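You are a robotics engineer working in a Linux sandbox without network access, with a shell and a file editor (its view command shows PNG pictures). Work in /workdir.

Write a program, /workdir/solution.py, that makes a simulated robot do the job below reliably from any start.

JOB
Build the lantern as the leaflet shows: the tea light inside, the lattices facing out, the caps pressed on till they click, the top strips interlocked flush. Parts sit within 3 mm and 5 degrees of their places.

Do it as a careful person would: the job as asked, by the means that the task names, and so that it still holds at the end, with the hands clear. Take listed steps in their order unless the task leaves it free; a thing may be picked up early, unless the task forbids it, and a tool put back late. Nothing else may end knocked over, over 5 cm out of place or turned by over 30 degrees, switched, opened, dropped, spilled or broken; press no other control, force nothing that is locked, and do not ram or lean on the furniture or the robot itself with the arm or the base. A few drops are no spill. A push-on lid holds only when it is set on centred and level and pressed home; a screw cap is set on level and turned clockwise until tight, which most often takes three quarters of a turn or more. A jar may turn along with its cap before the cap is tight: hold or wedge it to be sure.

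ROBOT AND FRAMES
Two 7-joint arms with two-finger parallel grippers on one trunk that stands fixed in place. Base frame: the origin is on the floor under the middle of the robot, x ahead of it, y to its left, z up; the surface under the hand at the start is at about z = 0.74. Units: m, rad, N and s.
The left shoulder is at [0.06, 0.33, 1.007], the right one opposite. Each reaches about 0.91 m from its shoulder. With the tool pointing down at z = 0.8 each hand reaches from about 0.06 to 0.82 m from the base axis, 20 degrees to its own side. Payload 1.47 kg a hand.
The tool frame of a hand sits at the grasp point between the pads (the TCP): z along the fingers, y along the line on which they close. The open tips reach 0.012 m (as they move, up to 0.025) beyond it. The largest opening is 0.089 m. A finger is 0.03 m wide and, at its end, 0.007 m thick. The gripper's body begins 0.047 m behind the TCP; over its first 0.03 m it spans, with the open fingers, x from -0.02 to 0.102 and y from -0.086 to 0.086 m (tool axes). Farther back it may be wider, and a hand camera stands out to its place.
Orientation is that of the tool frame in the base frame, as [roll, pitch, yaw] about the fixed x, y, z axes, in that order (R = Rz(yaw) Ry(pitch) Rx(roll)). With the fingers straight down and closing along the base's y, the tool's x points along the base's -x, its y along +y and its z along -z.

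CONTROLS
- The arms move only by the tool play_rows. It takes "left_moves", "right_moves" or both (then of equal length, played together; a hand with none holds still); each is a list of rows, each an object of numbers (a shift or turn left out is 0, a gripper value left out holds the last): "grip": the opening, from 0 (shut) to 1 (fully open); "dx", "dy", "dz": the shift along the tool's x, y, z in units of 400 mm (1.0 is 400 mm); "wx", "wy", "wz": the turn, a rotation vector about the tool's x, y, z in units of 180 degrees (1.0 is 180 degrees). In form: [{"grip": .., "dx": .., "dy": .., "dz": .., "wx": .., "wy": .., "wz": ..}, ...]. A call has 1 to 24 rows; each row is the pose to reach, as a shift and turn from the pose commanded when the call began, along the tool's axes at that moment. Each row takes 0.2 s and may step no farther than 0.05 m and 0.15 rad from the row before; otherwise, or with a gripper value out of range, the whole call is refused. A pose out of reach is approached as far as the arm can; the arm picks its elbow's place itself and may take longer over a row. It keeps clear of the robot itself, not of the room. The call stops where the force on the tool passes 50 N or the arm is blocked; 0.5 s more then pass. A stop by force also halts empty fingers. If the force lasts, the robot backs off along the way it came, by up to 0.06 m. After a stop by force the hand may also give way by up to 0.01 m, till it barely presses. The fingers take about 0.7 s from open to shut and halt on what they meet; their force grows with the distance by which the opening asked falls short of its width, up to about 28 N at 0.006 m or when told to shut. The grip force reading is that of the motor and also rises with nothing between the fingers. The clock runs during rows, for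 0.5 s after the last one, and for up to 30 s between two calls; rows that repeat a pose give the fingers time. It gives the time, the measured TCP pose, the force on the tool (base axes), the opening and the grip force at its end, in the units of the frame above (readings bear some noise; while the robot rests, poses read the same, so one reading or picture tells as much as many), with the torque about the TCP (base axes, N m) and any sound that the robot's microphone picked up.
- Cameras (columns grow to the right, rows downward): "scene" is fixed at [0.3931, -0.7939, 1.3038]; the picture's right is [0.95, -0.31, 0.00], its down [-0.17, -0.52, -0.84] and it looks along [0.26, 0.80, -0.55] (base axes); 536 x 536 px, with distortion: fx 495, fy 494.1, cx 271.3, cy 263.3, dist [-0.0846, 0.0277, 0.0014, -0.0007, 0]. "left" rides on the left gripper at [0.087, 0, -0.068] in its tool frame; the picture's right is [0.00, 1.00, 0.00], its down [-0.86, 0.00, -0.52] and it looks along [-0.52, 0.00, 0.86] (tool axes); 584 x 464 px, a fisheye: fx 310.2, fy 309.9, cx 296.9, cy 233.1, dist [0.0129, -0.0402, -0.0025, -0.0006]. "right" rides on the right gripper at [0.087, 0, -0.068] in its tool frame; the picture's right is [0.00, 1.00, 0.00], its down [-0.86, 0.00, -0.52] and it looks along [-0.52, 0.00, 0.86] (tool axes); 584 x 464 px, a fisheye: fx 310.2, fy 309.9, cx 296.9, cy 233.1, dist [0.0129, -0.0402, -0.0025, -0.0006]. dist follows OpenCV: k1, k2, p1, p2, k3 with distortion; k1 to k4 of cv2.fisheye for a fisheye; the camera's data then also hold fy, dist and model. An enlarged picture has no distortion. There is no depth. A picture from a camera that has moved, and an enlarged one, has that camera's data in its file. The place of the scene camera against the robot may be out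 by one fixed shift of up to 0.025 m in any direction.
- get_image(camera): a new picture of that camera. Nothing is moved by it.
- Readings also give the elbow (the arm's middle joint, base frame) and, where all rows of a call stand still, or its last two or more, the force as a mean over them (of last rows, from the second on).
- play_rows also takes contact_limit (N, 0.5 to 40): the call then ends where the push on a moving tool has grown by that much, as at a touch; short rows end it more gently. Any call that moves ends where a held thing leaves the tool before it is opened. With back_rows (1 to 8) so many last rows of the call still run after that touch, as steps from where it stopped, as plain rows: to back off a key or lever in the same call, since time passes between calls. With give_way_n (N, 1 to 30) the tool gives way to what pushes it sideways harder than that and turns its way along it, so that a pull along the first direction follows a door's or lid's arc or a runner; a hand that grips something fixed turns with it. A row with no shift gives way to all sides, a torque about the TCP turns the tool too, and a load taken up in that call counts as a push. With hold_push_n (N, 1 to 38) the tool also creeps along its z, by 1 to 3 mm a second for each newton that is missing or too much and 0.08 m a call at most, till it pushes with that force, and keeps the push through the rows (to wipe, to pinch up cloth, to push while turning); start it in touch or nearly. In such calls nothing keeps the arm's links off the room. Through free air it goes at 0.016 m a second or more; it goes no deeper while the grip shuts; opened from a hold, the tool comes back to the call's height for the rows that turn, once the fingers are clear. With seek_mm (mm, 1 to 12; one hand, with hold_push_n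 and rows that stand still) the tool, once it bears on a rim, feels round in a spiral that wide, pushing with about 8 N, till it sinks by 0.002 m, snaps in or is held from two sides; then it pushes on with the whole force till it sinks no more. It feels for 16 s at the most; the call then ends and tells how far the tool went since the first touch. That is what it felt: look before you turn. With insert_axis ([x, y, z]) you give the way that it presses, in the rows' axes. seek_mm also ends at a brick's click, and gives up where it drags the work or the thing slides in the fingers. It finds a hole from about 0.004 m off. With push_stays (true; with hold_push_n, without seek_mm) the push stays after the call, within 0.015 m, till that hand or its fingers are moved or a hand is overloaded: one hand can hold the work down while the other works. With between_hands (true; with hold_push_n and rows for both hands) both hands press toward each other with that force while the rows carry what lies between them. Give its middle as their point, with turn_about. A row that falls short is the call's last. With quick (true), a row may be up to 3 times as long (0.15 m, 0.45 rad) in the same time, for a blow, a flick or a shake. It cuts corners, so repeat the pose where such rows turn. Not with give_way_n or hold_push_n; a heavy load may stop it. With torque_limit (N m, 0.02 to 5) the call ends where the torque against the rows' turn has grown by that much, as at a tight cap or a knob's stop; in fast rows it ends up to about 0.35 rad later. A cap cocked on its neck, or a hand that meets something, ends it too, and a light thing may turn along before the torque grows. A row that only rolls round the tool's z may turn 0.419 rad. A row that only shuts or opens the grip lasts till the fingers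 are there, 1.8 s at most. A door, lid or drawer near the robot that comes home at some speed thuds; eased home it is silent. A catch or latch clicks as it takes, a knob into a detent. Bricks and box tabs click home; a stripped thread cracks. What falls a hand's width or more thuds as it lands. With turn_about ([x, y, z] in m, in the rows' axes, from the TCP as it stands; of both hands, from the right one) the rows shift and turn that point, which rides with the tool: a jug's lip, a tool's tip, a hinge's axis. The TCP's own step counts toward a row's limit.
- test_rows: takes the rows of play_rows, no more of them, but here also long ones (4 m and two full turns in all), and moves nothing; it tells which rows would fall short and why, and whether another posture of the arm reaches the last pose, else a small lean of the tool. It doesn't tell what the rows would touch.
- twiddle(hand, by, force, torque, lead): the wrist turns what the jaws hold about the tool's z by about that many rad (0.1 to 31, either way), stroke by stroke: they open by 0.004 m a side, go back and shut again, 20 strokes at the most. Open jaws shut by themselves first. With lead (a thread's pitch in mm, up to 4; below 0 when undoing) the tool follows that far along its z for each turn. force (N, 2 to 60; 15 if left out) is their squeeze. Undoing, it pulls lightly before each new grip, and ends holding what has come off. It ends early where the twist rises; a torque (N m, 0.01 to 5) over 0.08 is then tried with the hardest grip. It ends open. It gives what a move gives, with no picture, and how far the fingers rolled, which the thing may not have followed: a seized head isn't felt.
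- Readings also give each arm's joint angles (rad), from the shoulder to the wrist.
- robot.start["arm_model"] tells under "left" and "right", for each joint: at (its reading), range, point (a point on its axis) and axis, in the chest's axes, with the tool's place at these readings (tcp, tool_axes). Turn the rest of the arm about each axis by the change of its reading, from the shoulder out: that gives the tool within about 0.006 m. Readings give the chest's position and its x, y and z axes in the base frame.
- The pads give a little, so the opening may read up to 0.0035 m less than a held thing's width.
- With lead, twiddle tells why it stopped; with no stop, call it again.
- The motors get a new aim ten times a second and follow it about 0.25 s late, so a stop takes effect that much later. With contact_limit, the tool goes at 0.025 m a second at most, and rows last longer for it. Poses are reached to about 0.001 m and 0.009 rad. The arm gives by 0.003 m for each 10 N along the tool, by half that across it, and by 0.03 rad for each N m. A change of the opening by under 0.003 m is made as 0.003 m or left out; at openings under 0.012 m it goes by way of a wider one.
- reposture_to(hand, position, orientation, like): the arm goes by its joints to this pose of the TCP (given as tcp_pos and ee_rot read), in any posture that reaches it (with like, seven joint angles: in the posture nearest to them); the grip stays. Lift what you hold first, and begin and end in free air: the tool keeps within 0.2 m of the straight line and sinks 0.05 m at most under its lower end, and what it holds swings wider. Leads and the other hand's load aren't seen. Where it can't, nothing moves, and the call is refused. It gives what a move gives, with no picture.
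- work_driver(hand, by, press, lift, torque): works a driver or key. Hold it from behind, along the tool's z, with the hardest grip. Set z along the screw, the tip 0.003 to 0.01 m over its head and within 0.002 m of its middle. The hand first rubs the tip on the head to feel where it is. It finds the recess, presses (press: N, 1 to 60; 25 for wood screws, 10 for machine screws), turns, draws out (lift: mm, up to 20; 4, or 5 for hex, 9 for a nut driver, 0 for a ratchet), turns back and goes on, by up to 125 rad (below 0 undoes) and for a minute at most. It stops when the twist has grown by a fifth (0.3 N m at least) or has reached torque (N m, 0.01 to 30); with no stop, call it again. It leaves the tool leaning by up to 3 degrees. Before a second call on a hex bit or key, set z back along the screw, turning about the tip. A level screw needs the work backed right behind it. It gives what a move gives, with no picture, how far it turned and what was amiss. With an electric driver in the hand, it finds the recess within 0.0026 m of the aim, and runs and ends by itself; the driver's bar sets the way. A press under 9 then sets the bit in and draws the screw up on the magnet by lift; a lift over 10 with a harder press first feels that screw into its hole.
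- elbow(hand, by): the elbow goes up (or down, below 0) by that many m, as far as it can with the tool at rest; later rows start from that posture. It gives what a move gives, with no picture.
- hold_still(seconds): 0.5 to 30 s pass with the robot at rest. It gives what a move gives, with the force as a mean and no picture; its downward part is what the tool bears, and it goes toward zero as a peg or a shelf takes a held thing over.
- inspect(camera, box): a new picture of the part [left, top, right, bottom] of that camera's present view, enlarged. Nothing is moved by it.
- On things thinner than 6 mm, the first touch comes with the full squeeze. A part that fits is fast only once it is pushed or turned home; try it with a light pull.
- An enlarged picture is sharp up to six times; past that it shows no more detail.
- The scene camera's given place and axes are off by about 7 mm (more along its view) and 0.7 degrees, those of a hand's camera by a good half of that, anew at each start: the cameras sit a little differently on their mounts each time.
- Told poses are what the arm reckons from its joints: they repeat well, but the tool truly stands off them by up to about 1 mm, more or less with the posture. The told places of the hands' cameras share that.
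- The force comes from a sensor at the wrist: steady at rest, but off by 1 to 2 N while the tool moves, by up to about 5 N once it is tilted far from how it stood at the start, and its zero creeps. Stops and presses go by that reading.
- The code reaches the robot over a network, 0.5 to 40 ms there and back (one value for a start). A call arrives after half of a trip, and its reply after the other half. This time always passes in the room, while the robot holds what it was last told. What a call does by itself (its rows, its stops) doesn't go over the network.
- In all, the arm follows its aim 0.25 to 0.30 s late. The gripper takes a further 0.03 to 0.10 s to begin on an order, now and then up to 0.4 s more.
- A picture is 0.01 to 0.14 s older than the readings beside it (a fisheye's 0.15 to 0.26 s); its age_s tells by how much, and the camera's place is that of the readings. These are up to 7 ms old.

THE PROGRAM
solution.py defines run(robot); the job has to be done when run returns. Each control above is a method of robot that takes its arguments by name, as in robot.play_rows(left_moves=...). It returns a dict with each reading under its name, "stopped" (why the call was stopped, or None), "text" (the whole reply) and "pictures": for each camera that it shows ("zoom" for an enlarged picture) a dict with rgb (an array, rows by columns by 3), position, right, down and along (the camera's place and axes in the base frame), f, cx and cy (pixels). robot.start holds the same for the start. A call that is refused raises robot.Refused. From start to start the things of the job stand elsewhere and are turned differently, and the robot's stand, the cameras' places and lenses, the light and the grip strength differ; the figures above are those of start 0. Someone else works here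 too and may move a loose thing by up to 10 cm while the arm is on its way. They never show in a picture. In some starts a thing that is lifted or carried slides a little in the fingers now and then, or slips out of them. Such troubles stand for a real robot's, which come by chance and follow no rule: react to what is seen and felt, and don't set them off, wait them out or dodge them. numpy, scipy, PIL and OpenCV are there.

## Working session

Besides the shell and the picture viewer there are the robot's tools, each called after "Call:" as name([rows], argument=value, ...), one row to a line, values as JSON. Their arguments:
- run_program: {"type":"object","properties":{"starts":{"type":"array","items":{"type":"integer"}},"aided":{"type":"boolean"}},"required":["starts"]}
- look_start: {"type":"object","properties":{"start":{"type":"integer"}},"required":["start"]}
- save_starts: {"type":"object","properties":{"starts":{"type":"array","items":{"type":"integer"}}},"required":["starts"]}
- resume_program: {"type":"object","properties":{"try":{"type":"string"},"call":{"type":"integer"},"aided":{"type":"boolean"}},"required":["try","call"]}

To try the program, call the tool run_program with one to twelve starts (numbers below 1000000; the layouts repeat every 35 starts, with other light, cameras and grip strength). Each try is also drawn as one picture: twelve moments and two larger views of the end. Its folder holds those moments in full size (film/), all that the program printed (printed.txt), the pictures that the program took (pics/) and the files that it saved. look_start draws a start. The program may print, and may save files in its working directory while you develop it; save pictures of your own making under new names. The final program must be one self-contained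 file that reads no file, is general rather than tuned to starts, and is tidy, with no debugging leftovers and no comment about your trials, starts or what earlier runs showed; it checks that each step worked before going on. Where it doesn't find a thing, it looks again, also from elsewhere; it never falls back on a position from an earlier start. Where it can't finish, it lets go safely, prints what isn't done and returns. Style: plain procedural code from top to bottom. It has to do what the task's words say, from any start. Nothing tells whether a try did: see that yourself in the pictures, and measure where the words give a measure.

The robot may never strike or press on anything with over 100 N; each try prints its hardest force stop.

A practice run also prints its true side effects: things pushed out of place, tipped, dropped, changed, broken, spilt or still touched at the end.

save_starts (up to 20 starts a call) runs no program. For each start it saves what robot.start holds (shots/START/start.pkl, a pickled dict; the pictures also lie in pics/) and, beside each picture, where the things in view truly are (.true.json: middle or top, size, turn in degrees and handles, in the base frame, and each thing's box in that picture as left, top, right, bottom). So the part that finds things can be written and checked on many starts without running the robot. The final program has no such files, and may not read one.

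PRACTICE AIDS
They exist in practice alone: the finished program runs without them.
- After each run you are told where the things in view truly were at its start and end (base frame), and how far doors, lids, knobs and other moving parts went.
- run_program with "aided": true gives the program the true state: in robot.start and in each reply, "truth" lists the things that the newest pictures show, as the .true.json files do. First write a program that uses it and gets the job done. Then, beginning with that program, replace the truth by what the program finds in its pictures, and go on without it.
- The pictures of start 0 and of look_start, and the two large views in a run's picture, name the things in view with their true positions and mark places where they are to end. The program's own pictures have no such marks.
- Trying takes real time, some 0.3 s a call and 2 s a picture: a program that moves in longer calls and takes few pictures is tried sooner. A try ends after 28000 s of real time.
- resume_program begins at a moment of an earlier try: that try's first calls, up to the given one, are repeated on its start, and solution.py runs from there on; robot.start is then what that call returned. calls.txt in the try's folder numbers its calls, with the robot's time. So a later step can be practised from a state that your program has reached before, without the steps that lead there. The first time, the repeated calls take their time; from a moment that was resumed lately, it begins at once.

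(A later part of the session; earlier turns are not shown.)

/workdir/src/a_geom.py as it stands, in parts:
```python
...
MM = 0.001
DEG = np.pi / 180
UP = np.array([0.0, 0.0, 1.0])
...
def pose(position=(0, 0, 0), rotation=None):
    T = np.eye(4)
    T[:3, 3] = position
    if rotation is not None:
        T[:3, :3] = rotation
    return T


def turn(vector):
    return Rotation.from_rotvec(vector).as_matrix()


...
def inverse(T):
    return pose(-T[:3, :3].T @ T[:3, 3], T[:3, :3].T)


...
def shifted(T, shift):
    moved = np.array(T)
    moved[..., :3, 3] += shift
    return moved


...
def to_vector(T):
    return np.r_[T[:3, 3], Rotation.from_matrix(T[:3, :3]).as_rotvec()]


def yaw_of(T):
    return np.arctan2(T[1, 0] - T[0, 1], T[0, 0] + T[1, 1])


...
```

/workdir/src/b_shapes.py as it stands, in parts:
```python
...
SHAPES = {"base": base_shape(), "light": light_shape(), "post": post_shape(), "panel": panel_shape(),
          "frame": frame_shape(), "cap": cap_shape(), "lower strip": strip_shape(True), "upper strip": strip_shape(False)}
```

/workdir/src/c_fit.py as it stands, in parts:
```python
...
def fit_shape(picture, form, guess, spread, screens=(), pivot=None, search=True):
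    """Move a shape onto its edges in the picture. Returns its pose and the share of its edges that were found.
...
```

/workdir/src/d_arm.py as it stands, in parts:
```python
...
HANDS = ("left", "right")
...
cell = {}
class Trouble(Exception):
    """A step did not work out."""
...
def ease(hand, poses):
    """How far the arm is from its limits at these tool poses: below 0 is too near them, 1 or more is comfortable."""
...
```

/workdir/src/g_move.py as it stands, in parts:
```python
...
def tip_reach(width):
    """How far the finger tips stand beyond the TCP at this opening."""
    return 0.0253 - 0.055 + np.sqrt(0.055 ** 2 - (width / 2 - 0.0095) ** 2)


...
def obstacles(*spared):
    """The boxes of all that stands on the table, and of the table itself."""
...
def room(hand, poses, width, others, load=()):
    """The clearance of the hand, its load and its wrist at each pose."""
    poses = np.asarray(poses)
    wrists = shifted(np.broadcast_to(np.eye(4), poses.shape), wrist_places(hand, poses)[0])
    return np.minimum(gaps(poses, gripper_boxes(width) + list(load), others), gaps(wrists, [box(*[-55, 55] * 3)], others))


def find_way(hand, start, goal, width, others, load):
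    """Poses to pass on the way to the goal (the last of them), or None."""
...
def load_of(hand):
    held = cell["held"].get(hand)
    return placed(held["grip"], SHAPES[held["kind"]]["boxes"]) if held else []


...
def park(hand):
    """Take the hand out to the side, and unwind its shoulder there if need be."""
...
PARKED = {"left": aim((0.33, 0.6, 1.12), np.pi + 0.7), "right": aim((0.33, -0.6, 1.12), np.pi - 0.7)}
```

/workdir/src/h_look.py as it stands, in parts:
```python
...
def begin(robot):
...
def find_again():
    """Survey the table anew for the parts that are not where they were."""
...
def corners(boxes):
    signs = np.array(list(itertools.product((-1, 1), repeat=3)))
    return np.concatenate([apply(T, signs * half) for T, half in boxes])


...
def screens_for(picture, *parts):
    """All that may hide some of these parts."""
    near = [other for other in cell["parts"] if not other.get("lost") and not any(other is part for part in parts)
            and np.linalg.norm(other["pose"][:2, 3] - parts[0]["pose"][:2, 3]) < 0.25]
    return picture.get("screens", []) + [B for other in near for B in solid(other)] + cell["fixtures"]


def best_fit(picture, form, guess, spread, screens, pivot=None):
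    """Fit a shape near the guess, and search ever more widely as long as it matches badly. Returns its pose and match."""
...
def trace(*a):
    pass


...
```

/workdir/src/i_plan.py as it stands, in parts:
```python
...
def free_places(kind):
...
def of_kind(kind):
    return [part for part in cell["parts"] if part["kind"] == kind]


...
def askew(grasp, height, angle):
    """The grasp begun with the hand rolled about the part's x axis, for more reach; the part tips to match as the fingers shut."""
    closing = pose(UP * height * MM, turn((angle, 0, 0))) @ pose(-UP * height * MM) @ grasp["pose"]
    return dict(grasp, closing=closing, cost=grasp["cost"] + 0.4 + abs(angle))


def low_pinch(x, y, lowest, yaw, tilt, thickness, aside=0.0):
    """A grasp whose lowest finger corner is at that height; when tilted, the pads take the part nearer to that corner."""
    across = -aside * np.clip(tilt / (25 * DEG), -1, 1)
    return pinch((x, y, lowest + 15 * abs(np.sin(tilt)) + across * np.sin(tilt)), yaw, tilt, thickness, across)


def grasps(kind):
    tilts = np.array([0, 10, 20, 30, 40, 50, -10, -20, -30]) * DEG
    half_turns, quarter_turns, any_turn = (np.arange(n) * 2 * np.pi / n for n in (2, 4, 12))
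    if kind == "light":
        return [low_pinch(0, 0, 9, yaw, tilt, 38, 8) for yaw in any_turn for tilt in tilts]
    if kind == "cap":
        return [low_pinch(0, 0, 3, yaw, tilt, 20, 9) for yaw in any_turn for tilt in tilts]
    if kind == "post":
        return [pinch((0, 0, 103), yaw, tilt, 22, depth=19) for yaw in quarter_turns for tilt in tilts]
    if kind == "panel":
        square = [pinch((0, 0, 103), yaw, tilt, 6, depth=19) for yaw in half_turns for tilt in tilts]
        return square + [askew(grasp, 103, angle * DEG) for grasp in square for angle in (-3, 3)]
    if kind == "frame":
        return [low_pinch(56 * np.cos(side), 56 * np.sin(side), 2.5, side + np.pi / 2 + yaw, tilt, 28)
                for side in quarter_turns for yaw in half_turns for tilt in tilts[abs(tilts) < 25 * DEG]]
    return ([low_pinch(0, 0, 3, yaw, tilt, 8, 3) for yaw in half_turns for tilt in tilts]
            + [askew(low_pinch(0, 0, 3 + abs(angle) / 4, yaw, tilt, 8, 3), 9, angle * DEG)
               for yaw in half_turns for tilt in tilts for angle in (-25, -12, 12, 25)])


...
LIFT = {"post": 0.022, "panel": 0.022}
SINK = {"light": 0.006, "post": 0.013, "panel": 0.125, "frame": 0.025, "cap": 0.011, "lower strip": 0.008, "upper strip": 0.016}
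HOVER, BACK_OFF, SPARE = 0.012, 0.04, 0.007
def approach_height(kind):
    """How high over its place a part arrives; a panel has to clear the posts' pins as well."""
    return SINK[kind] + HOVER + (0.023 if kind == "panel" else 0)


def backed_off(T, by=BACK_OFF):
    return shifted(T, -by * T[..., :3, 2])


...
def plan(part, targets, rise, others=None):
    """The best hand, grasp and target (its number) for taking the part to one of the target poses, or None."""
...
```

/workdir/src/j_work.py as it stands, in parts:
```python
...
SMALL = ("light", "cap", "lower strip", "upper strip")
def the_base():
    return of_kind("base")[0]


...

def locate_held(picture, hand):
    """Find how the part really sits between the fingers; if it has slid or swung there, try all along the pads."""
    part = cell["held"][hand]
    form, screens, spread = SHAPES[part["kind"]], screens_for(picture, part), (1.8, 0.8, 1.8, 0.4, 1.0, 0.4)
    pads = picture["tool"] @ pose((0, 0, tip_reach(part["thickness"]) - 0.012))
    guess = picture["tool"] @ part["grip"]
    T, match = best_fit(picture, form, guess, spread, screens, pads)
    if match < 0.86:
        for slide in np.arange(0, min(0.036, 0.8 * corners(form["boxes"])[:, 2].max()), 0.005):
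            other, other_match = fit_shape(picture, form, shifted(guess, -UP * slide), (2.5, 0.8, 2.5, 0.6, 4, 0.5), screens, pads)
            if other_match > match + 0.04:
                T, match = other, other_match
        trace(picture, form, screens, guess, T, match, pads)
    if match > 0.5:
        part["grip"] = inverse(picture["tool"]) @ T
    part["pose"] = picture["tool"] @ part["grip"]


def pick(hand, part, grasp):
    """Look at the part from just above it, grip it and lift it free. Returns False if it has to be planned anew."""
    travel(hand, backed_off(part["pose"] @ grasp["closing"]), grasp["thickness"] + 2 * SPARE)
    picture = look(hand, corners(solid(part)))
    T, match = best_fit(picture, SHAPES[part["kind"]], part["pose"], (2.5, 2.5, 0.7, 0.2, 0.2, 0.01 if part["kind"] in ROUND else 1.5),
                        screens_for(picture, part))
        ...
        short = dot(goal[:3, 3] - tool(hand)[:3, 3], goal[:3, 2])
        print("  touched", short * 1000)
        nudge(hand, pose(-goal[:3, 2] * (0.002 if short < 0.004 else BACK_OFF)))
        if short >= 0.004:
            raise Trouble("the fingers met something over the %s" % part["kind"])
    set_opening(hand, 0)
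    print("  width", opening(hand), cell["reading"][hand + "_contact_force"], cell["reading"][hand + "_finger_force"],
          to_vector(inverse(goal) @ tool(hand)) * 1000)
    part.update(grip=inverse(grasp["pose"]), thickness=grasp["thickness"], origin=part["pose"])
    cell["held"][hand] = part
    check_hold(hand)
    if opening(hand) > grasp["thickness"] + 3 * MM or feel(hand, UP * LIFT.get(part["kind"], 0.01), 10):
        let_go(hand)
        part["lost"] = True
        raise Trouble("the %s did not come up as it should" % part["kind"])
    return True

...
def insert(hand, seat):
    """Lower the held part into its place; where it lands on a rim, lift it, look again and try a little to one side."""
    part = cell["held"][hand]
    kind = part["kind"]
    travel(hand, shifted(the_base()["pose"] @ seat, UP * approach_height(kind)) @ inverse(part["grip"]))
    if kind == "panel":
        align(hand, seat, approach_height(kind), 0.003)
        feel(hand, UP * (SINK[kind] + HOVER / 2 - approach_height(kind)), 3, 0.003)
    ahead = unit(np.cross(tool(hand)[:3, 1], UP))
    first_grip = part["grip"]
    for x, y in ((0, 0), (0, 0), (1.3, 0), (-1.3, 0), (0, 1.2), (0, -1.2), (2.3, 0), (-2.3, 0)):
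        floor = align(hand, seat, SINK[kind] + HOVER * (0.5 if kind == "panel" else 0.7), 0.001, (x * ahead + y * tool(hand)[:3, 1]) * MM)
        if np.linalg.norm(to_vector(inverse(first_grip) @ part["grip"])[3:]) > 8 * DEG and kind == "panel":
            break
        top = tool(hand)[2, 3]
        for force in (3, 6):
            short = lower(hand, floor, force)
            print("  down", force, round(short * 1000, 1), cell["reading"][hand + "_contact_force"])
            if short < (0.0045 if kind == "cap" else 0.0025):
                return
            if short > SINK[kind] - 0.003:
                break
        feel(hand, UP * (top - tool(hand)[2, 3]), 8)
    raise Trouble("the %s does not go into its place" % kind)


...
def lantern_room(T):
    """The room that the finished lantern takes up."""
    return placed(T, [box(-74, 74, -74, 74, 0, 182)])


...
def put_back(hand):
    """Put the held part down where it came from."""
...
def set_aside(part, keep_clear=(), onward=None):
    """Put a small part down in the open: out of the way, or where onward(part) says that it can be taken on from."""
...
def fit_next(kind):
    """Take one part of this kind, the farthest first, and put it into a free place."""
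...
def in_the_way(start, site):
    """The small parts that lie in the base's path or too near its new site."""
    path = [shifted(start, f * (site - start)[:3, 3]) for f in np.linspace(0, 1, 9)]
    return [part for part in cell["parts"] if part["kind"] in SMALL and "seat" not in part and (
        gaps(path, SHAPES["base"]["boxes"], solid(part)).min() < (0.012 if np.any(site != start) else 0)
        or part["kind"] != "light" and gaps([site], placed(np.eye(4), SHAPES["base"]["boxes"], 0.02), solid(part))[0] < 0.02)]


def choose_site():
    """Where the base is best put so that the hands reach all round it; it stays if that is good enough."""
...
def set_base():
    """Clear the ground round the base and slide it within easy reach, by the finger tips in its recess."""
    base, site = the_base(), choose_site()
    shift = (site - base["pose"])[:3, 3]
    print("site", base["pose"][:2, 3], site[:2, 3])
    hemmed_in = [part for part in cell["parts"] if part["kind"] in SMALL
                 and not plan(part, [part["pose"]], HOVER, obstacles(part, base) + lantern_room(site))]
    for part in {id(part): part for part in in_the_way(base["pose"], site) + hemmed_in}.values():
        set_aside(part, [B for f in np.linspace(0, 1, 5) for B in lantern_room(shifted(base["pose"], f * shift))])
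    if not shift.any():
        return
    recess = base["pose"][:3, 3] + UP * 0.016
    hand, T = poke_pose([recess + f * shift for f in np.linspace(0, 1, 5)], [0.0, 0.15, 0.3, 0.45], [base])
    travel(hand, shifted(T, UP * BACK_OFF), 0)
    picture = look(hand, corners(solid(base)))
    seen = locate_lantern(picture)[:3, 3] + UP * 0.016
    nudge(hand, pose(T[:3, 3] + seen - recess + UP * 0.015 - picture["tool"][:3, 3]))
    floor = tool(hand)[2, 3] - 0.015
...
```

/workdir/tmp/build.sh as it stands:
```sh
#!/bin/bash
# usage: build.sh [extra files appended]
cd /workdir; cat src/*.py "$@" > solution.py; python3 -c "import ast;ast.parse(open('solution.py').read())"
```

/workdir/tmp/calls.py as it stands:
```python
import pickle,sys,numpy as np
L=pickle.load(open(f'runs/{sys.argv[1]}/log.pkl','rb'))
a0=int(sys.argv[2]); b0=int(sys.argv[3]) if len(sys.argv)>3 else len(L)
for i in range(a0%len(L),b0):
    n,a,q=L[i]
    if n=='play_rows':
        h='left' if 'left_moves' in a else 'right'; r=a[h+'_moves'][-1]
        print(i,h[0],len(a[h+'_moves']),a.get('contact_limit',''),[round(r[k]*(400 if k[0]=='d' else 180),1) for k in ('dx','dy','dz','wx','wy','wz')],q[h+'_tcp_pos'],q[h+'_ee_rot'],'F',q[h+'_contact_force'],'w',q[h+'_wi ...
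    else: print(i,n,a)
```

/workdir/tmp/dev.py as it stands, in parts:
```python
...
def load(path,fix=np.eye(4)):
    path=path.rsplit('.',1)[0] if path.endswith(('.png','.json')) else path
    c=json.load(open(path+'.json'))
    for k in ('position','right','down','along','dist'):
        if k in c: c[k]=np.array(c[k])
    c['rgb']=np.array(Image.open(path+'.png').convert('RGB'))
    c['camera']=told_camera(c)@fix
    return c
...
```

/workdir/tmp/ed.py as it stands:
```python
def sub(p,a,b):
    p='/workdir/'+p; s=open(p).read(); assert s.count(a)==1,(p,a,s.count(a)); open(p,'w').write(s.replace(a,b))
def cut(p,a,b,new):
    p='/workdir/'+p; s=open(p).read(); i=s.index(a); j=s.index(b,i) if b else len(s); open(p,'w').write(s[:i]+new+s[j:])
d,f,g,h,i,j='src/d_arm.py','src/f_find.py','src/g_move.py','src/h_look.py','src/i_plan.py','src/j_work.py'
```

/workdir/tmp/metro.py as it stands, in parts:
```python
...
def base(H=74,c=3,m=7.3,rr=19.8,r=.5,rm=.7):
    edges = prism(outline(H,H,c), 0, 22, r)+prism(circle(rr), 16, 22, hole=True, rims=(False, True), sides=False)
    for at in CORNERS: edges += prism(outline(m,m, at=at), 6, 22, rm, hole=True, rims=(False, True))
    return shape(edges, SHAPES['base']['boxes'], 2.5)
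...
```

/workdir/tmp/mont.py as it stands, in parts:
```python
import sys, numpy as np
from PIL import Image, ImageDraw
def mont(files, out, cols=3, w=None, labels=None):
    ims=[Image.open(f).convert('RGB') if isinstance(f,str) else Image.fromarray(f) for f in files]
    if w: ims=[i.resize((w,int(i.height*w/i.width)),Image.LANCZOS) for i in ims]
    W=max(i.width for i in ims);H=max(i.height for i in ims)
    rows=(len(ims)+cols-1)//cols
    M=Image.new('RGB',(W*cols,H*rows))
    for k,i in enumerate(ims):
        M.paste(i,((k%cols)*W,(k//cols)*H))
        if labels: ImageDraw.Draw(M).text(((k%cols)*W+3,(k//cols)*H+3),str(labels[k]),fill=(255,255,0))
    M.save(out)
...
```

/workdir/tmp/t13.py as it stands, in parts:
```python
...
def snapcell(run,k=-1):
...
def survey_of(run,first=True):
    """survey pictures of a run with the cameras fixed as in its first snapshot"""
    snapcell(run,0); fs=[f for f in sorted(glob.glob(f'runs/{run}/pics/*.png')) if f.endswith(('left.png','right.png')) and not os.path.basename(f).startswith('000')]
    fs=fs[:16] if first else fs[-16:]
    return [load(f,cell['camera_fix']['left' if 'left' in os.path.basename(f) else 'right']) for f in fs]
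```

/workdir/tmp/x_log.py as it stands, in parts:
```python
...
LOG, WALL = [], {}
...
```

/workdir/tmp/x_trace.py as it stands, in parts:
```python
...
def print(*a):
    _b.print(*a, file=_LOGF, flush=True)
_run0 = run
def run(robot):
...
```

```bash
cd /workdir && cat tmp/t9.py; cat tmp/dev.py
```

```text
exec(open('tmp/dev.py').read())
import copy
W=pickle.load(open('tmp/worlds.pkl','rb'))
cell['shoulder']={'left':np.array([.06,.33,1.007]),'right':np.array([.06,-.33,1.007])}
cell['held']={}
def tool(h): return PARKED[h]
def pick(hand,part,grasp):
    part['grip']=inverse(grasp['pose']); cell['held'][hand]=part; part['at']=shifted(part['pose']@grasp['closing'],UP*LIFT.get(part['kind'],.01))
    way(hand,PARKED[hand],backed_off(part['pose']@grasp['closing']),grasp['thickness']+.014,None); out.append(f"{part['kind'][:2]}{hand[0].upper()}{grasp['cost']/DEG:.0f}"); part['thickness']=grasp['thickness']; return True
def way(hand,a,b,w,held):
    if find_way(hand,a,b,w,obstacles(held),load_of(hand) if held else []) is None: out.append('NOWAY')
def set_down(hand,spot):
    p=cell['held'][hand]; way(hand,p['at'],shifted(spot,UP*HOVER)@inverse(p['grip']),p['thickness'],p); cell['held'].pop(hand); p['pose']=spot; out[-1]+='>'
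def insert(hand,seat):
    p=cell['held'][hand]; way(hand,p['at'],shifted(the_base()['pose']@seat,UP*approach_height(p['kind']))@inverse(p['grip']),p['thickness'],p)
def let_go(hand): cell['held'].pop(hand)
def check_seat(*a): pass
cell["snaps"]=0
_p=print
def print(*a): pass
for s in W:
    cell['parts'],cell['fixtures'],cell['table'],cell['area']=copy.deepcopy(W[s])
    for k,p in enumerate(of_kind('strip')+of_kind('lower strip')): p['kind']=('lower strip','upper strip')[k%2]
    for p,y in zip(of_kind('post'),(180,90,90,180)): p['pose']=p['pose']@level(0,0,0,y*DEG)
    base=the_base(); out=[]; t0=time.time(); site=choose_site(); sh=(site-base['pose'])[:3,3]; out.append(f"{base['pose'][:2,3]}{sh[:2]}")
    try:
        for part in in_the_way(base["pose"], site): set_aside(part, [B for f in np.linspace(0, 1, 5) for B in lantern_room(shifted(base["pose"], f * sh))])
        if sh.any():
            h,T=poke_pose([base['pose'][:3,3]+UP*.016 + f * sh for f in np.linspace(0, 1, 5)], [0.0, 0.15, 0.3, 0.45], [base]); out.append(f"drag{h[0]}{np.arccos(-T[2,2])/DEG:.0f}")
        base['pose']=site
        for kind in SINK:
            while free_places(kind): fit_next(kind)
    except Trouble as e: out.append(str(e))
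    _p(s,' '.join(out),round(time.time()-t0,1))
import sys, json, glob, os, time, pickle
sys.path.insert(0,'/workdir/tmp')
from mont import mont
from PIL import Image
for _f in sorted(glob.glob('/workdir/src/*.py')): exec(compile(open(_f).read(),_f,'exec'))
np.set_printoptions(precision=2,suppress=True,linewidth=170)
def load(path,fix=np.eye(4)):
    path=path.rsplit('.',1)[0] if path.endswith(('.png','.json')) else path
    c=json.load(open(path+'.json'))
    for k in ('position','right','down','along','dist'):
        if k in c: c[k]=np.array(c[k])
    c['rgb']=np.array(Image.open(path+'.png').convert('RGB'))
    c['camera']=told_camera(c)@fix
    return c
def overlay(pic,items,scale=1,gain=1.4,crop=None):
    im=cv2.resize(np.clip(pic['rgb']*gain,0,255).astype(np.uint8),None,fx=scale,fy=scale,interpolation=cv2.INTER_CUBIC)
    cols=[(255,0,0),(0,255,255),(255,255,0),(255,0,255),(0,255,0),(80,80,255)]
    allp=[]
    for k,it in enumerate(items):
        form,T=it[:2]; scr=it[2] if len(it)>2 else ()
        p,n,w=visible_edges(pic,SHAPES[form] if isinstance(form,str) else form,T,scr)
        if not len(p): continue
        uv=(project(pic,apply(T,p))+0.5)*scale-0.5; allp.append(uv)
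        for u in uv: cv2.circle(im,(int(u[0]*16),int(u[1]*16)),14,cols[k%6],-1,cv2.LINE_AA,4)
    if crop and allp:
        a=np.concatenate(allp); lo=np.maximum(a.min(0)-crop,0).astype(int); hi=(a.max(0)+crop).astype(int); im=im[lo[1]:hi[1],lo[0]:hi[0]]
    return np.ascontiguousarray(im)
```

```bash
cd /workdir && grep -n "^frame" -m1 -B1 -A 22 runs/019_start51/trace.txt | cut -c1-130; python3 tmp/calls.py 019_start51 259 268 | cut -c1-170; python3 tmp/mont.py /tmp/m.jpg 2 500 runs/019_start51/ov_057.jpg runs/019_start51/ov_058.jpg; grep -n "TROUBLE" -B4 -A 8 runs/019_start50/trace.txt | cut -c1-130
```

```text
233-== call 260 fit_next t=476 wall=654
234:frame left -0.0 0
235-    #57 frame m=0.95 [ 0.34 -1.19  1.52  0.03 -0.06 -0.41]
236-  touched 7.8203859397361075
237-TROUBLE the fingers met something over the frame None None
238-== call 265 trouble t=486 wall=662
239-== call 265 fit_next t=486 wall=662
240-frame left -0.0 0
241-    #58 frame m=0.36 [10.65  2.98  0.77  0.04  0.02 -1.62]
242-TROUBLE the frame is not where it was None None
243-== call 267 trouble t=487 wall=664
244-again frame [0.61 0.56 0.74] [0.65 0.58 0.74]
245-== call 301 fit_next t=560 wall=723
246-frame left -0.0 0
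247-    #59 frame m=0.95 [-0.6  -1.62  0.5   0.06 -0.05 -0.25]
248-  width 0.0281 [0.7, 0.5, 0.2] 27.5 [ 0.6   1.08 -0.63  0.59 -2.    0.05]
249-    #60 lantern m=0.87 [ 0.21  0.69 -1.18 -0.16  0.04  0.33]
250-    #60 frame m=0.94 [-0.12  0.04  0.94  0.1   0.05  0.12]
251-  align [-0.44  1.53 -4.62 -3.12 -0.86  5.79]
252-    #61 lantern m=0.88 [-0.35 -0.19 -0.92 -0.14  0.04  0.01]
253-    #61 frame m=0.95 [ 0.01  0.04 -0.01 -0.03  0.08  0.03]
254-  align [ 0.27 -0.57  0.35 -2.58  0.98  6.52]
255-  down 3 1.0 [0.3, 0.7, 0.4]
256-    #62 lantern m=0.89 [ 0.82  0.78 -0.01  0.    0.    0.  ]
259 inspect {'camera': 'left', 'box': [116, 75, 479, 438]}
260 l 17  [91.3, -304.4, 102.0, 0.2, 0.2, 9.9] [0.5972, 0.5078, 0.8084] [3.14, 0.0, -0.197] F [0.4, 0.6, 0.2] w 0.0421  
261 inspect {'camera': 'left', 'box': [26, 54, 357, 385]}
262 l 2  [0.1, 2.4, 8.3, 0.1, 0.0, 0.4] [0.5972, 0.5054, 0.8004] [3.14, 0.0, -0.197] F [0.3, 0.5, 0.2] w 0.0421  
263 l 7 5 [-0.0, 0.0, 30.0, 0.0, 0.0, 0.0] [0.5976, 0.5053, 0.7776] [-3.14, 0.0, -0.197] F [0.0, 0.5, 1.4] w 0.0421  ["stopped in row 7 (left hand): the force on the tool
264 l 5  [0.0, -0.0, -40.0, 0.0, 0.0, 0.0] [0.5965, 0.5052, 0.8172] [-3.14, 0.0, -0.204] F [0.3, 0.5, -0.1] w 0.0421  
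265 l 2  [-0.2, -0.9, 9.3, -0.1, -0.0, 0.0] [0.5972, 0.5064, 0.8082] [-3.14, 0.0, -0.204] F [0.5, 0.4, 0.5] w 0.0421  
266 inspect {'camera': 'left', 'box': [27, 55, 357, 385]}
267 l 12  [-280.4, -38.1, -311.7, -0.0, -0.0, -51.8] [0.3302, 0.599, 1.1203] [-3.14, 0.002, 0.7] F [0.3, 0.6, 0.2] w 0.0421  
217-  seat 0.97 [-0.62  0.42  3.38  0.14 -0.09  0.  ]
218-== call 246 fit_next t=439 wall=605
219-cap left -0.0 2
220-    #52 cap m=0.06 [ 0.25  0.15 -0.01  0.    0.   -0.  ]
221:TROUBLE the cap is not where it was None None
222-== call 250 trouble t=452 wall=614
223-again cap [ 0.34 -0.29  0.74] [ 0.43 -0.28  0.74]
224-== call 285 fit_next t=526 wall=672
225-cap right -0.0 3
226-    #53 cap m=0.85 [ 1.72 -0.57  0.14  0.   -0.    0.  ]
227-  width 0.0195 [-0.6, -0.3, 0.0] 28.1 [0.09 1.77 0.6  1.59 2.   0.39]
228-    #54 lantern m=0.92 [ 0.3  -1.85 -0.77 -0.01 -0.15 -0.1 ]
229-    #54 lantern m=0.96 [ 0.07 -0.07 -0.13 -0.01 -0.04  0.03]
```

View /tmp/m.jpg

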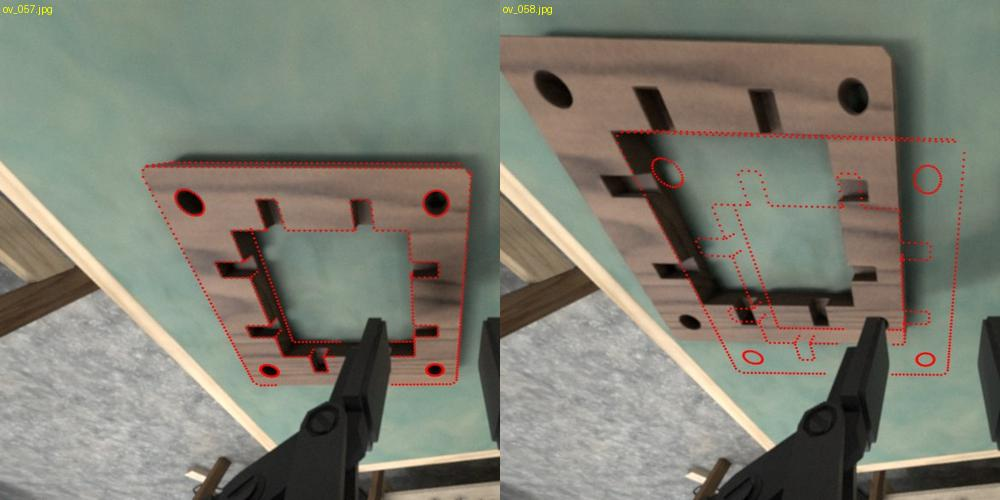

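```bash
cd /workdir && python3 - <<'E'
exec(open('tmp/ed.py').read())
cut(j,'def locate_held','def pick(','''def locate_held(picture, hand):
    """Find how the part really sits between the fingers; if it has slid or swung there, try all along the pads."""
    part = cell["held"][hand]
    form, screens = SHAPES[part["kind"]], screens_for(picture, part)
    spread = (1.8, 0.8, 1.8, 0.4, 0.4 if part["kind"] == "panel" else 1.0, 0.4)
    pads = picture["tool"] @ pose((0, 0, tip_reach(part["thickness"]) - 0.012))
    guess = picture["tool"] @ part["gripped"]
    T, match = best_fit(picture, form, guess, spread, screens, pads)
    if match < 0.86:
        for slide in np.arange(0, min(0.036, 0.8 * corners(form["boxes"])[:, 2].max()), 0.005):
            other, other_match = fit_shape(picture, form, shifted(guess, -UP * slide), (2.5, 0.8, 2.5, 0.6, 4, 0.5), screens, pads)
            if other_match > match + 0.04:
                T, match = other, other_match
        trace(picture, form, screens, guess, T, match, pads)
    if match < 0.55:
        part["lost"] = True
        raise Trouble("the %s does not sit in the fingers as it should" % part["kind"])
    part.update(pose=T, grip=inverse(picture["tool"]) @ T)
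    if not near(guess, T, 3 * MM, 2 * DEG):
        part["gripped"] = part["grip"]


''')
sub('src/a_geom.py','def yaw_of(T):','''def near(A, B, shift, angle):
    """Whether two poses differ by less than that shift and turn."""
    change = to_vector(inverse(A) @ B)
    return np.linalg.norm(change[:3]) < shift and np.linalg.norm(change[3:]) < angle


def yaw_of(T):''')
sub(h,'''    near = [other for''','''    close = [other for''')
sub(h,'''for other in near for''','''for other in close for''')
sub(h,'''            and np.linalg.norm(other["pose"][:2, 3] - parts[0]''','''             and np.linalg.norm(other["pose"][:2, 3] - parts[0]''')
sub(j,'part.update(grip=inverse(grasp["pose"]), thickness','part.update(grip=inverse(grasp["pose"]), gripped=inverse(grasp["pose"]), thickness')
sub(j,'''        for force in (3, 6):''','''        for force in (3, 6, 10) if kind.endswith("strip") else (3, 6):''')
sub(j,'''            if short < (0.0045 if kind == "cap" else 0.0025):
                return
            if short > SINK[kind] - 0.003:
                break''','''            if short < {"cap": 0.0045, "panel": 0.005 if force == 3 else 0.03}.get(kind, 0.0025):
                return
            if short > SINK[kind] - 0.0022:
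                break''')
cut(j,'    hemmed_in = [','    if not shift.any():','''    passage = [B for f in np.linspace(0, 1, 5) for B in lantern_room(shifted(base["pose"], f * shift))]
    for part in in_the_way(base["pose"], site):
        set_aside(part, passage)
    for part in cell["parts"]:
        gone = [other for other in cell["parts"] if other["kind"] not in SMALL and part["kind"] != "light"]
        if (part["kind"] in SMALL and not plan(part, [part["pose"]], HOVER, obstacles(part, base, *gone) + lantern_room(site))
                and plan(part, [part["pose"]], HOVER)):
            set_aside(part, passage)
''')
E
cat > tmp/t14.py <<'E'
# offline plan of a whole run from its first snapshot
exec(open('tmp/t13.py').read())
def tool(h): return PARKED[h]
def pick(hand,part,grasp):
    part['grip']=inverse(grasp['pose']); cell['held'][hand]=part; part['at']=shifted(part['pose']@grasp['closing'],UP*LIFT.get(part['kind'],.01))
    way(hand,PARKED[hand],backed_off(part['pose']@grasp['closing']),grasp['thickness']+.014,None); out.append(f"{part['kind'][:2]}{hand[0].upper()}{grasp['cost']/DEG:.0f}"); part['thickness']=grasp['thickness']; return True
def way(hand,a,b,w,held):
    if find_way(hand,a,b,w,obstacles(held),load_of(hand) if held else []) is None: out.append('NOWAY')
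def set_down(hand,spot):
    p=cell['held'][hand]; way(hand,p['at'],shifted(spot,UP*HOVER)@inverse(p['grip']),p['thickness'],p); cell['held'].pop(hand); p['pose']=spot; out[-1]+='>'
def insert(hand,seat):
    p=cell['held'][hand]; way(hand,p['at'],shifted(the_base()['pose']@seat,UP*approach_height(p['kind']))@inverse(p['grip']),p['thickness'],p)
def let_go(hand): cell['held'].pop(hand)
def check_seat(*a): pass
class Stop(Exception): pass
def travel(*a): raise Stop()
_p=print
def print(*a): pass
for run in sys.argv[1:]:
    snapcell(run,0); out=[]; t0=time.time(); site=choose_site()
    try:
        try: set_base()
        except Stop: pass
        the_base()['pose']=site
        for kind in SINK:
            while free_places(kind): fit_next(kind)
    except Trouble as e: out.append(str(e))
    _p(run,' '.join(out),round(time.time()-t0,1))
E
python3 tmp/t14.py 019_start71 019_start76
```

```text
019_start71 liL-0 poL10 poL-0 poL-0 poL-0 paL-0 paL-0 paL-0 paL-0 frL-0 caR20 caR10 caR30 caL-0 no way to move the lower strip 4.6
019_start76 loL-0> liL-0 poR20 poR10 poL-0 poL-0 paL-0 paL-0 paL-0 paL-0 frL-0 caR10 caR-0 caR10 caL10 loR-0 loL-0 no way to move the upper strip 8.2
```

```bash
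cd /workdir && cat > tmp/t15.py <<'E'
exec(open('tmp/t13.py').read())
W=pickle.load(open('tmp/worlds.pkl','rb'))
for run,s in (('019_start71',1),('019_start76',6)):
    snapcell(run,0); print(cell['shoulder'])
    print([(p['pose'][:2,3].round(3),round(yaw_of(p['pose'])/DEG)) for p in W[s][0] if 'strip' in p['kind']] if s in W else None)
    p=max([p for p in cell['parts'] if 'strip' in p['kind']],key=lambda p:p['pose'][0,3]); print(p['pose'][:3,3].round(3),yaw_of(p['pose'])/DEG)
    G=grasps(p['kind']); picks=p['pose']@np.array([g['closing'] for g in G]); others=obstacles(p,*of_kind('post'),*of_kind('panel'),*of_kind('cap'))
    for hand in HANDS:
        e=np.min([ease(hand,T) for T in (picks,backed_off(picks),shifted(picks,UP*.01))],axis=0)
        for k in np.argsort(-e)[:6]:
            print(hand,k,round(e[k],2),round(G[k]['cost'],2),picks[k][:3,2],round(room(hand,[picks[k]],0.022,others)[0]*1000,1),round(room(hand,[picks[k]],0.022,others[:1])[0]*1000,1))
E
python3 tmp/t15.py; python3 - <<'E'
import pickle,glob,numpy as np
W=pickle.load(open('/workdir/tmp/worlds.pkl','rb')); print(list(W))
for s in W:
    far=[(p['kind'][:3],p['pose'][:2,3].round(2).tolist(),round(np.degrees(np.arctan2(p['pose'][1,0],p['pose'][0,0])))) for p in W[s][0] if min(np.hypot(p['pose'][0,3]-.06,p['pose'][1,3]-y) for y in (.33,-.33))>0.74 and p['kind'] not in ('post','panel')]
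    if far: print(s,far)
E
```

```text
{'left': array([0.06, 0.33, 1.01]), 'right': array([ 0.06, -0.33,  1.01])}
None
[ 0.87 -0.06  0.74] -37.50000000000001
left 14 -0.32 0.87 [ 0.61 -0.47 -0.64] 2.8 2.8
left 76 -0.35 1.48 [ 0.69 -0.36 -0.63] 2.2 2.2
left 75 -0.41 1.48 [ 0.53 -0.57 -0.63] 2.2 2.2
left 73 -0.43 1.53 [ 0.71 -0.13 -0.69] 1.4 1.4
left 72 -0.5 1.31 [ 0.61 -0.26 -0.75] 2.1 2.1
left 77 -0.53 1.71 [ 0.77 -0.25 -0.58] 1.5 1.5
right 73 0.17 1.53 [ 0.71 -0.13 -0.69] 1.4 1.4
right 77 0.16 1.71 [ 0.77 -0.25 -0.58] 1.5 1.5
right 53 0.07 1.62 [ 0.62 -0.01 -0.78] 1.4 1.4
right 69 0.07 1.36 [ 0.62 -0.01 -0.78] 1.4 1.4
right 65 -0.12 1.19 [ 0.51  0.11 -0.85] 1.4 1.4
right 49 -0.12 1.36 [ 0.51  0.11 -0.85] 1.4 1.4
{'left': array([0.06, 0.33, 1.01]), 'right': array([ 0.06, -0.33,  1.01])}
None
[ 0.84 -0.08  0.74] -75.75
left 77 0.0 1.71 [ 0.45 -0.68 -0.58] 1.5 1.5
left 73 -0.06 1.53 [ 0.47 -0.54 -0.69] 1.4 1.4
left 53 -0.22 1.62 [ 0.48 -0.39 -0.78] 1.4 1.4
left 69 -0.22 1.36 [ 0.48 -0.39 -0.78] 1.4 1.4
left 76 -0.38 1.48 [ 0.32 -0.71 -0.63] 2.2 2.2
left 49 -0.49 1.36 [ 0.47 -0.23 -0.85] 1.4 1.4
right 25 0.15 1.01 [ 0.36  0.27 -0.89] 1.4 1.4
right 81 0.15 1.1 [ 0.36  0.27 -0.89] 1.4 1.4
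right 57 0.13 0.84 [ 0.41  0.1  -0.91] 1.4 1.4
right 21 0.13 0.84 [ 0.41  0.1  -0.91] 1.4 1.4
right 85 0.09 1.36 [ 0.3   0.43 -0.85] 1.4 1.4
right 29 0.09 1.19 [ 0.3   0.43 -0.85] 1.4 1.4
[0, 2, 3, 4, 5, 7, 11, 13, 21, 26, 28, 34]
0 [('str', [0.85, -0.22], 20)]
2 [('str', [0.75, -0.02], -90), ('str', [0.82, -0.25], 22), ('cap', [0.79, 0.05], 0)]
4 [('cap', [0.82, 0.03], 0)]
5 [('str', [0.8, -0.32], 20), ('cap', [0.78, -0.12], 0)]
7 [('str', [0.78, -0.16], -88)]
11 [('cap', [0.76, -0.08], 0)]
13 [('cap', [0.8, -0.08], 0)]
21 [('cap', [0.8, -0.19], 0), ('cap', [0.85, -0.29], 0), ('cap', [0.8, -0.3], 0)]
26 [('str', [0.77, 0.03], -68)]
34 [('cap', [0.86, -0.19], 0)]
```

```bash
cd /workdir && cat tmp/x_small.py; grep -hE "^(aside|lower strip|upper strip|panel)" runs/01[459]*/trace.txt | awk '{k=$1; if($1=="aside"){c=($2=="cap"||$2=="light")?$4:$5; k="aside "$2} else c=($1=="panel")?$3:$4; print k, c}' | sort | uniq -c; head -3 runs/019_start76/calls.txt; sed -n 36,40p runs/019_start76/calls.txt | cut -c1-150; ls runs/019_start76/snap* runs/019_start71/snap*
```

```text
def goto(h,T,**k):
    s=play(h,between(h,cell['command'][h],T)+[T,T],**k)
def run(robot):
    begin(robot)
    h='left'; centre_wrist('right'); goto('right',aim((0.33,-0.6,1.12),np.pi-0.7)); centre_wrist(h)
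    T=aim((0.605,0.077,1.0),np.pi); goto(h,T);T=aim((0.605,0.077,0.89),np.pi); goto(h,T)
    cmds=[]
    for d in [(0,0,-10),(0,0,-5),(1,0,0),(0,0,-3),(-1,0,0),(0,0,-3),(0,.5,0),(0,0,-3),(0,-.5,0),(0,0,0),(0,0,-3),(0,0,10),(0,0,-3),(0,0,-3),(0.3,0,-1),(0.3,0,-1),(0.3,0,-1),(-.3,0,-1),(-.3,0,-1),(0,0,-1),(0,20,0),(0,-20,0),(20,0,0),(-20,0,0),(0,-20,0),(0,20,0),(0,0,20),(0,0,-20)]:
        T=shifted(T,np.array(d)*MM); goto(h,T); call('inspect',camera=h,box=[110,50,480,420]); cmds.append(T)
    LOG.append(('cmds',cmds,{}))
      8 aside cap -0.0
      1 aside cap 0.52
     12 aside light -0.0
      9 aside lower -0.0
      1 aside lower 0.17
      1 aside lower 1.48
     39 lower -0.0
      2 lower 0.17
      2 lower 0.35
      1 lower 0.52
      1 lower 0.61
    124 panel -0.0
      1 panel 0.17
     40 upper -0.0
      2 upper 0.61
1 4.6 s play_rows
2 8.2 s play_rows
3 12.7 s play_rows
36 84.1 s play_rows
37 84.1 s get_image
38 106.1 s play_rows
39 106.1 s inspect
40 107.3 s play_rows
runs/019_start71/snap_0037.pkl
runs/019_start76/snap_0037.pkl
runs/019_start76/snap_0048.pkl
```

```bash
cd /workdir && python3 - <<'E'
exec(open('tmp/ed.py').read())
sub(i,'''    return ([low_pinch(0, 0, 3, yaw, tilt, 8, 3) for yaw in half_turns for tilt in tilts]
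            + [askew(low_pinch(0, 0, 3 + abs(angle) / 4, yaw, tilt, 8, 3), 9, angle * DEG)
               for yaw in half_turns for tilt in tilts for angle in (-25, -12, 12, 25)])''',
'''    choices = []
    for x, yaw, tilt, roll in itertools.product((0, -40, 40), half_turns, tilts, (0, -10, 10, -20, 20, -28, 28)):
        grasp = low_pinch(x, 0, 3 + 0.28 * abs(roll), yaw, tilt, 8, 3)
        grasp["cost"] += 0.35 * (x != 0)
        choices.append(askew(grasp, 9, roll * DEG) if roll else grasp)
    return choices''')
E
python3 tmp/t14.py 019_start71 019_start76; python3 tmp/t15.py | grep right
```

```text
019_start71 liL-0 poL10 poL-0 poL-0 poL-0 paL-0 paL-0 paL-0 paL-0 frL-0 caR20 caR10 caR30 caL-0 loR71 loL0 upL0 upL0 4.1
019_start76 loL0> liL-0 poR20 poR10 poL-0 poL-0 paL-0 paL-0 paL-0 paL-0 frL-0 caR10 caR-0 caR10 caL10 loR0 loL0 upR51 upR0 5.1
{'left': array([0.06, 0.33, 1.01]), 'right': array([ 0.06, -0.33,  1.01])}
right 209 0.38 1.59 [ 0.54  0.14 -0.83] 2.0 2.0
right 181 0.38 1.76 [ 0.54  0.14 -0.83] 2.0 2.0
right 221 0.28 1.8 [ 0.67 -0.18 -0.72] 2.3 2.3
right 228 0.28 1.97 [ 0.74 -0.29 -0.6 ] 2.3 2.3
right 104 0.21 1.76 [ 0.79 -0.23 -0.57] 2.0 2.0
right 62 0.2 1.67 [ 0.64  0.02 -0.76] 2.0 2.0
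{'left': array([0.06, 0.33, 1.01]), 'right': array([ 0.06, -0.33,  1.01])}
right 321 0.34 1.24 [ 0.46  0.12 -0.88] 1.9 1.9
right 258 0.34 1.24 [ 0.46  0.12 -0.88] 1.9 1.9
right 111 0.34 1.15 [ 0.41  0.28 -0.87] 2.0 2.0
right 13 0.34 1.06 [ 0.41  0.28 -0.87] 2.0 2.0
right 265 0.33 1.41 [ 0.41  0.28 -0.87] 2.0 2.0
right 363 0.33 1.5 [ 0.41  0.28 -0.87] 2.0 2.0
```

```bash
cd /workdir && cat > src/z_run.py <<'E'


# ---------------------------------------------------------------- the job

def tidy_up():
    """Empty the hands, and find the parts that have gone astray."""
    for hand in list(cell["held"]):
        put_back(hand)
    if any(part.get("lost") for part in cell["parts"]):
        find_again()


def attempt(step, *arguments):
    """Do a step. After a trouble, tidy up and try it anew."""
    for _ in range(5):
        try:
            tidy_up()
            return step(*arguments)
        except Trouble as trouble:
            print("Trouble:", trouble)
    raise Trouble("gave up on %s" % step.__name__.replace("_", " "))


def run(robot):
    begin(robot)
    try:
        attempt(take_stock)
        attempt(set_base)
        for kind in SINK:
            while free_places(kind):
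                attempt(fit_next, kind)
            if kind == "cap":
                for cap in of_kind("cap"):
                    attempt(press_cap, cap)
        print("The lantern is built.")
    except Trouble as trouble:
        print("The lantern is not finished:", trouble)
    for hand in HANDS:
        park(hand)
E
cat > tmp/x_main.py <<'E'

import pickle, time as _t
_T0 = _t.time()
def snap(name):
    pickle.dump({k: v for k, v in cell.items() if k not in ("robot", "reading")}, open("snap_%04d.pkl" % len(LOG), "wb"))
    print("== call", len(LOG), name, "t=%.0f" % cell["reading"]["time_s"], "wall=%.0f" % (_t.time() - _T0))
_tidy_up = tidy_up
def tidy_up():
    snap("step")
    _tidy_up()
E
python3 - <<'E'
exec(open('/workdir/tmp/ed.py').read())
sub('tmp/x_trace.py','''    _b.print(*a, file=_LOGF, flush=True)''','''    _b.print(*a, file=_LOGF, flush=True)
    if str(a[0]).startswith(("Trouble", "The lantern", "!")): _b.print(len(LOG), *a)''')
E
sed -i 's/os.path.basename(f).startswith(.000.)\]/&/; s/snapcell(run,0); fs=/snapcell(run,1); fs=/' tmp/t13.py; sed -i 's/snapcell(run,0)/snapcell(run,0 if run<"020" else 1)/' tmp/t14.py
bash tmp/build.sh tmp/x_main.py tmp/x_trace.py tmp/x_log.py
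```

```text
(no output)
```

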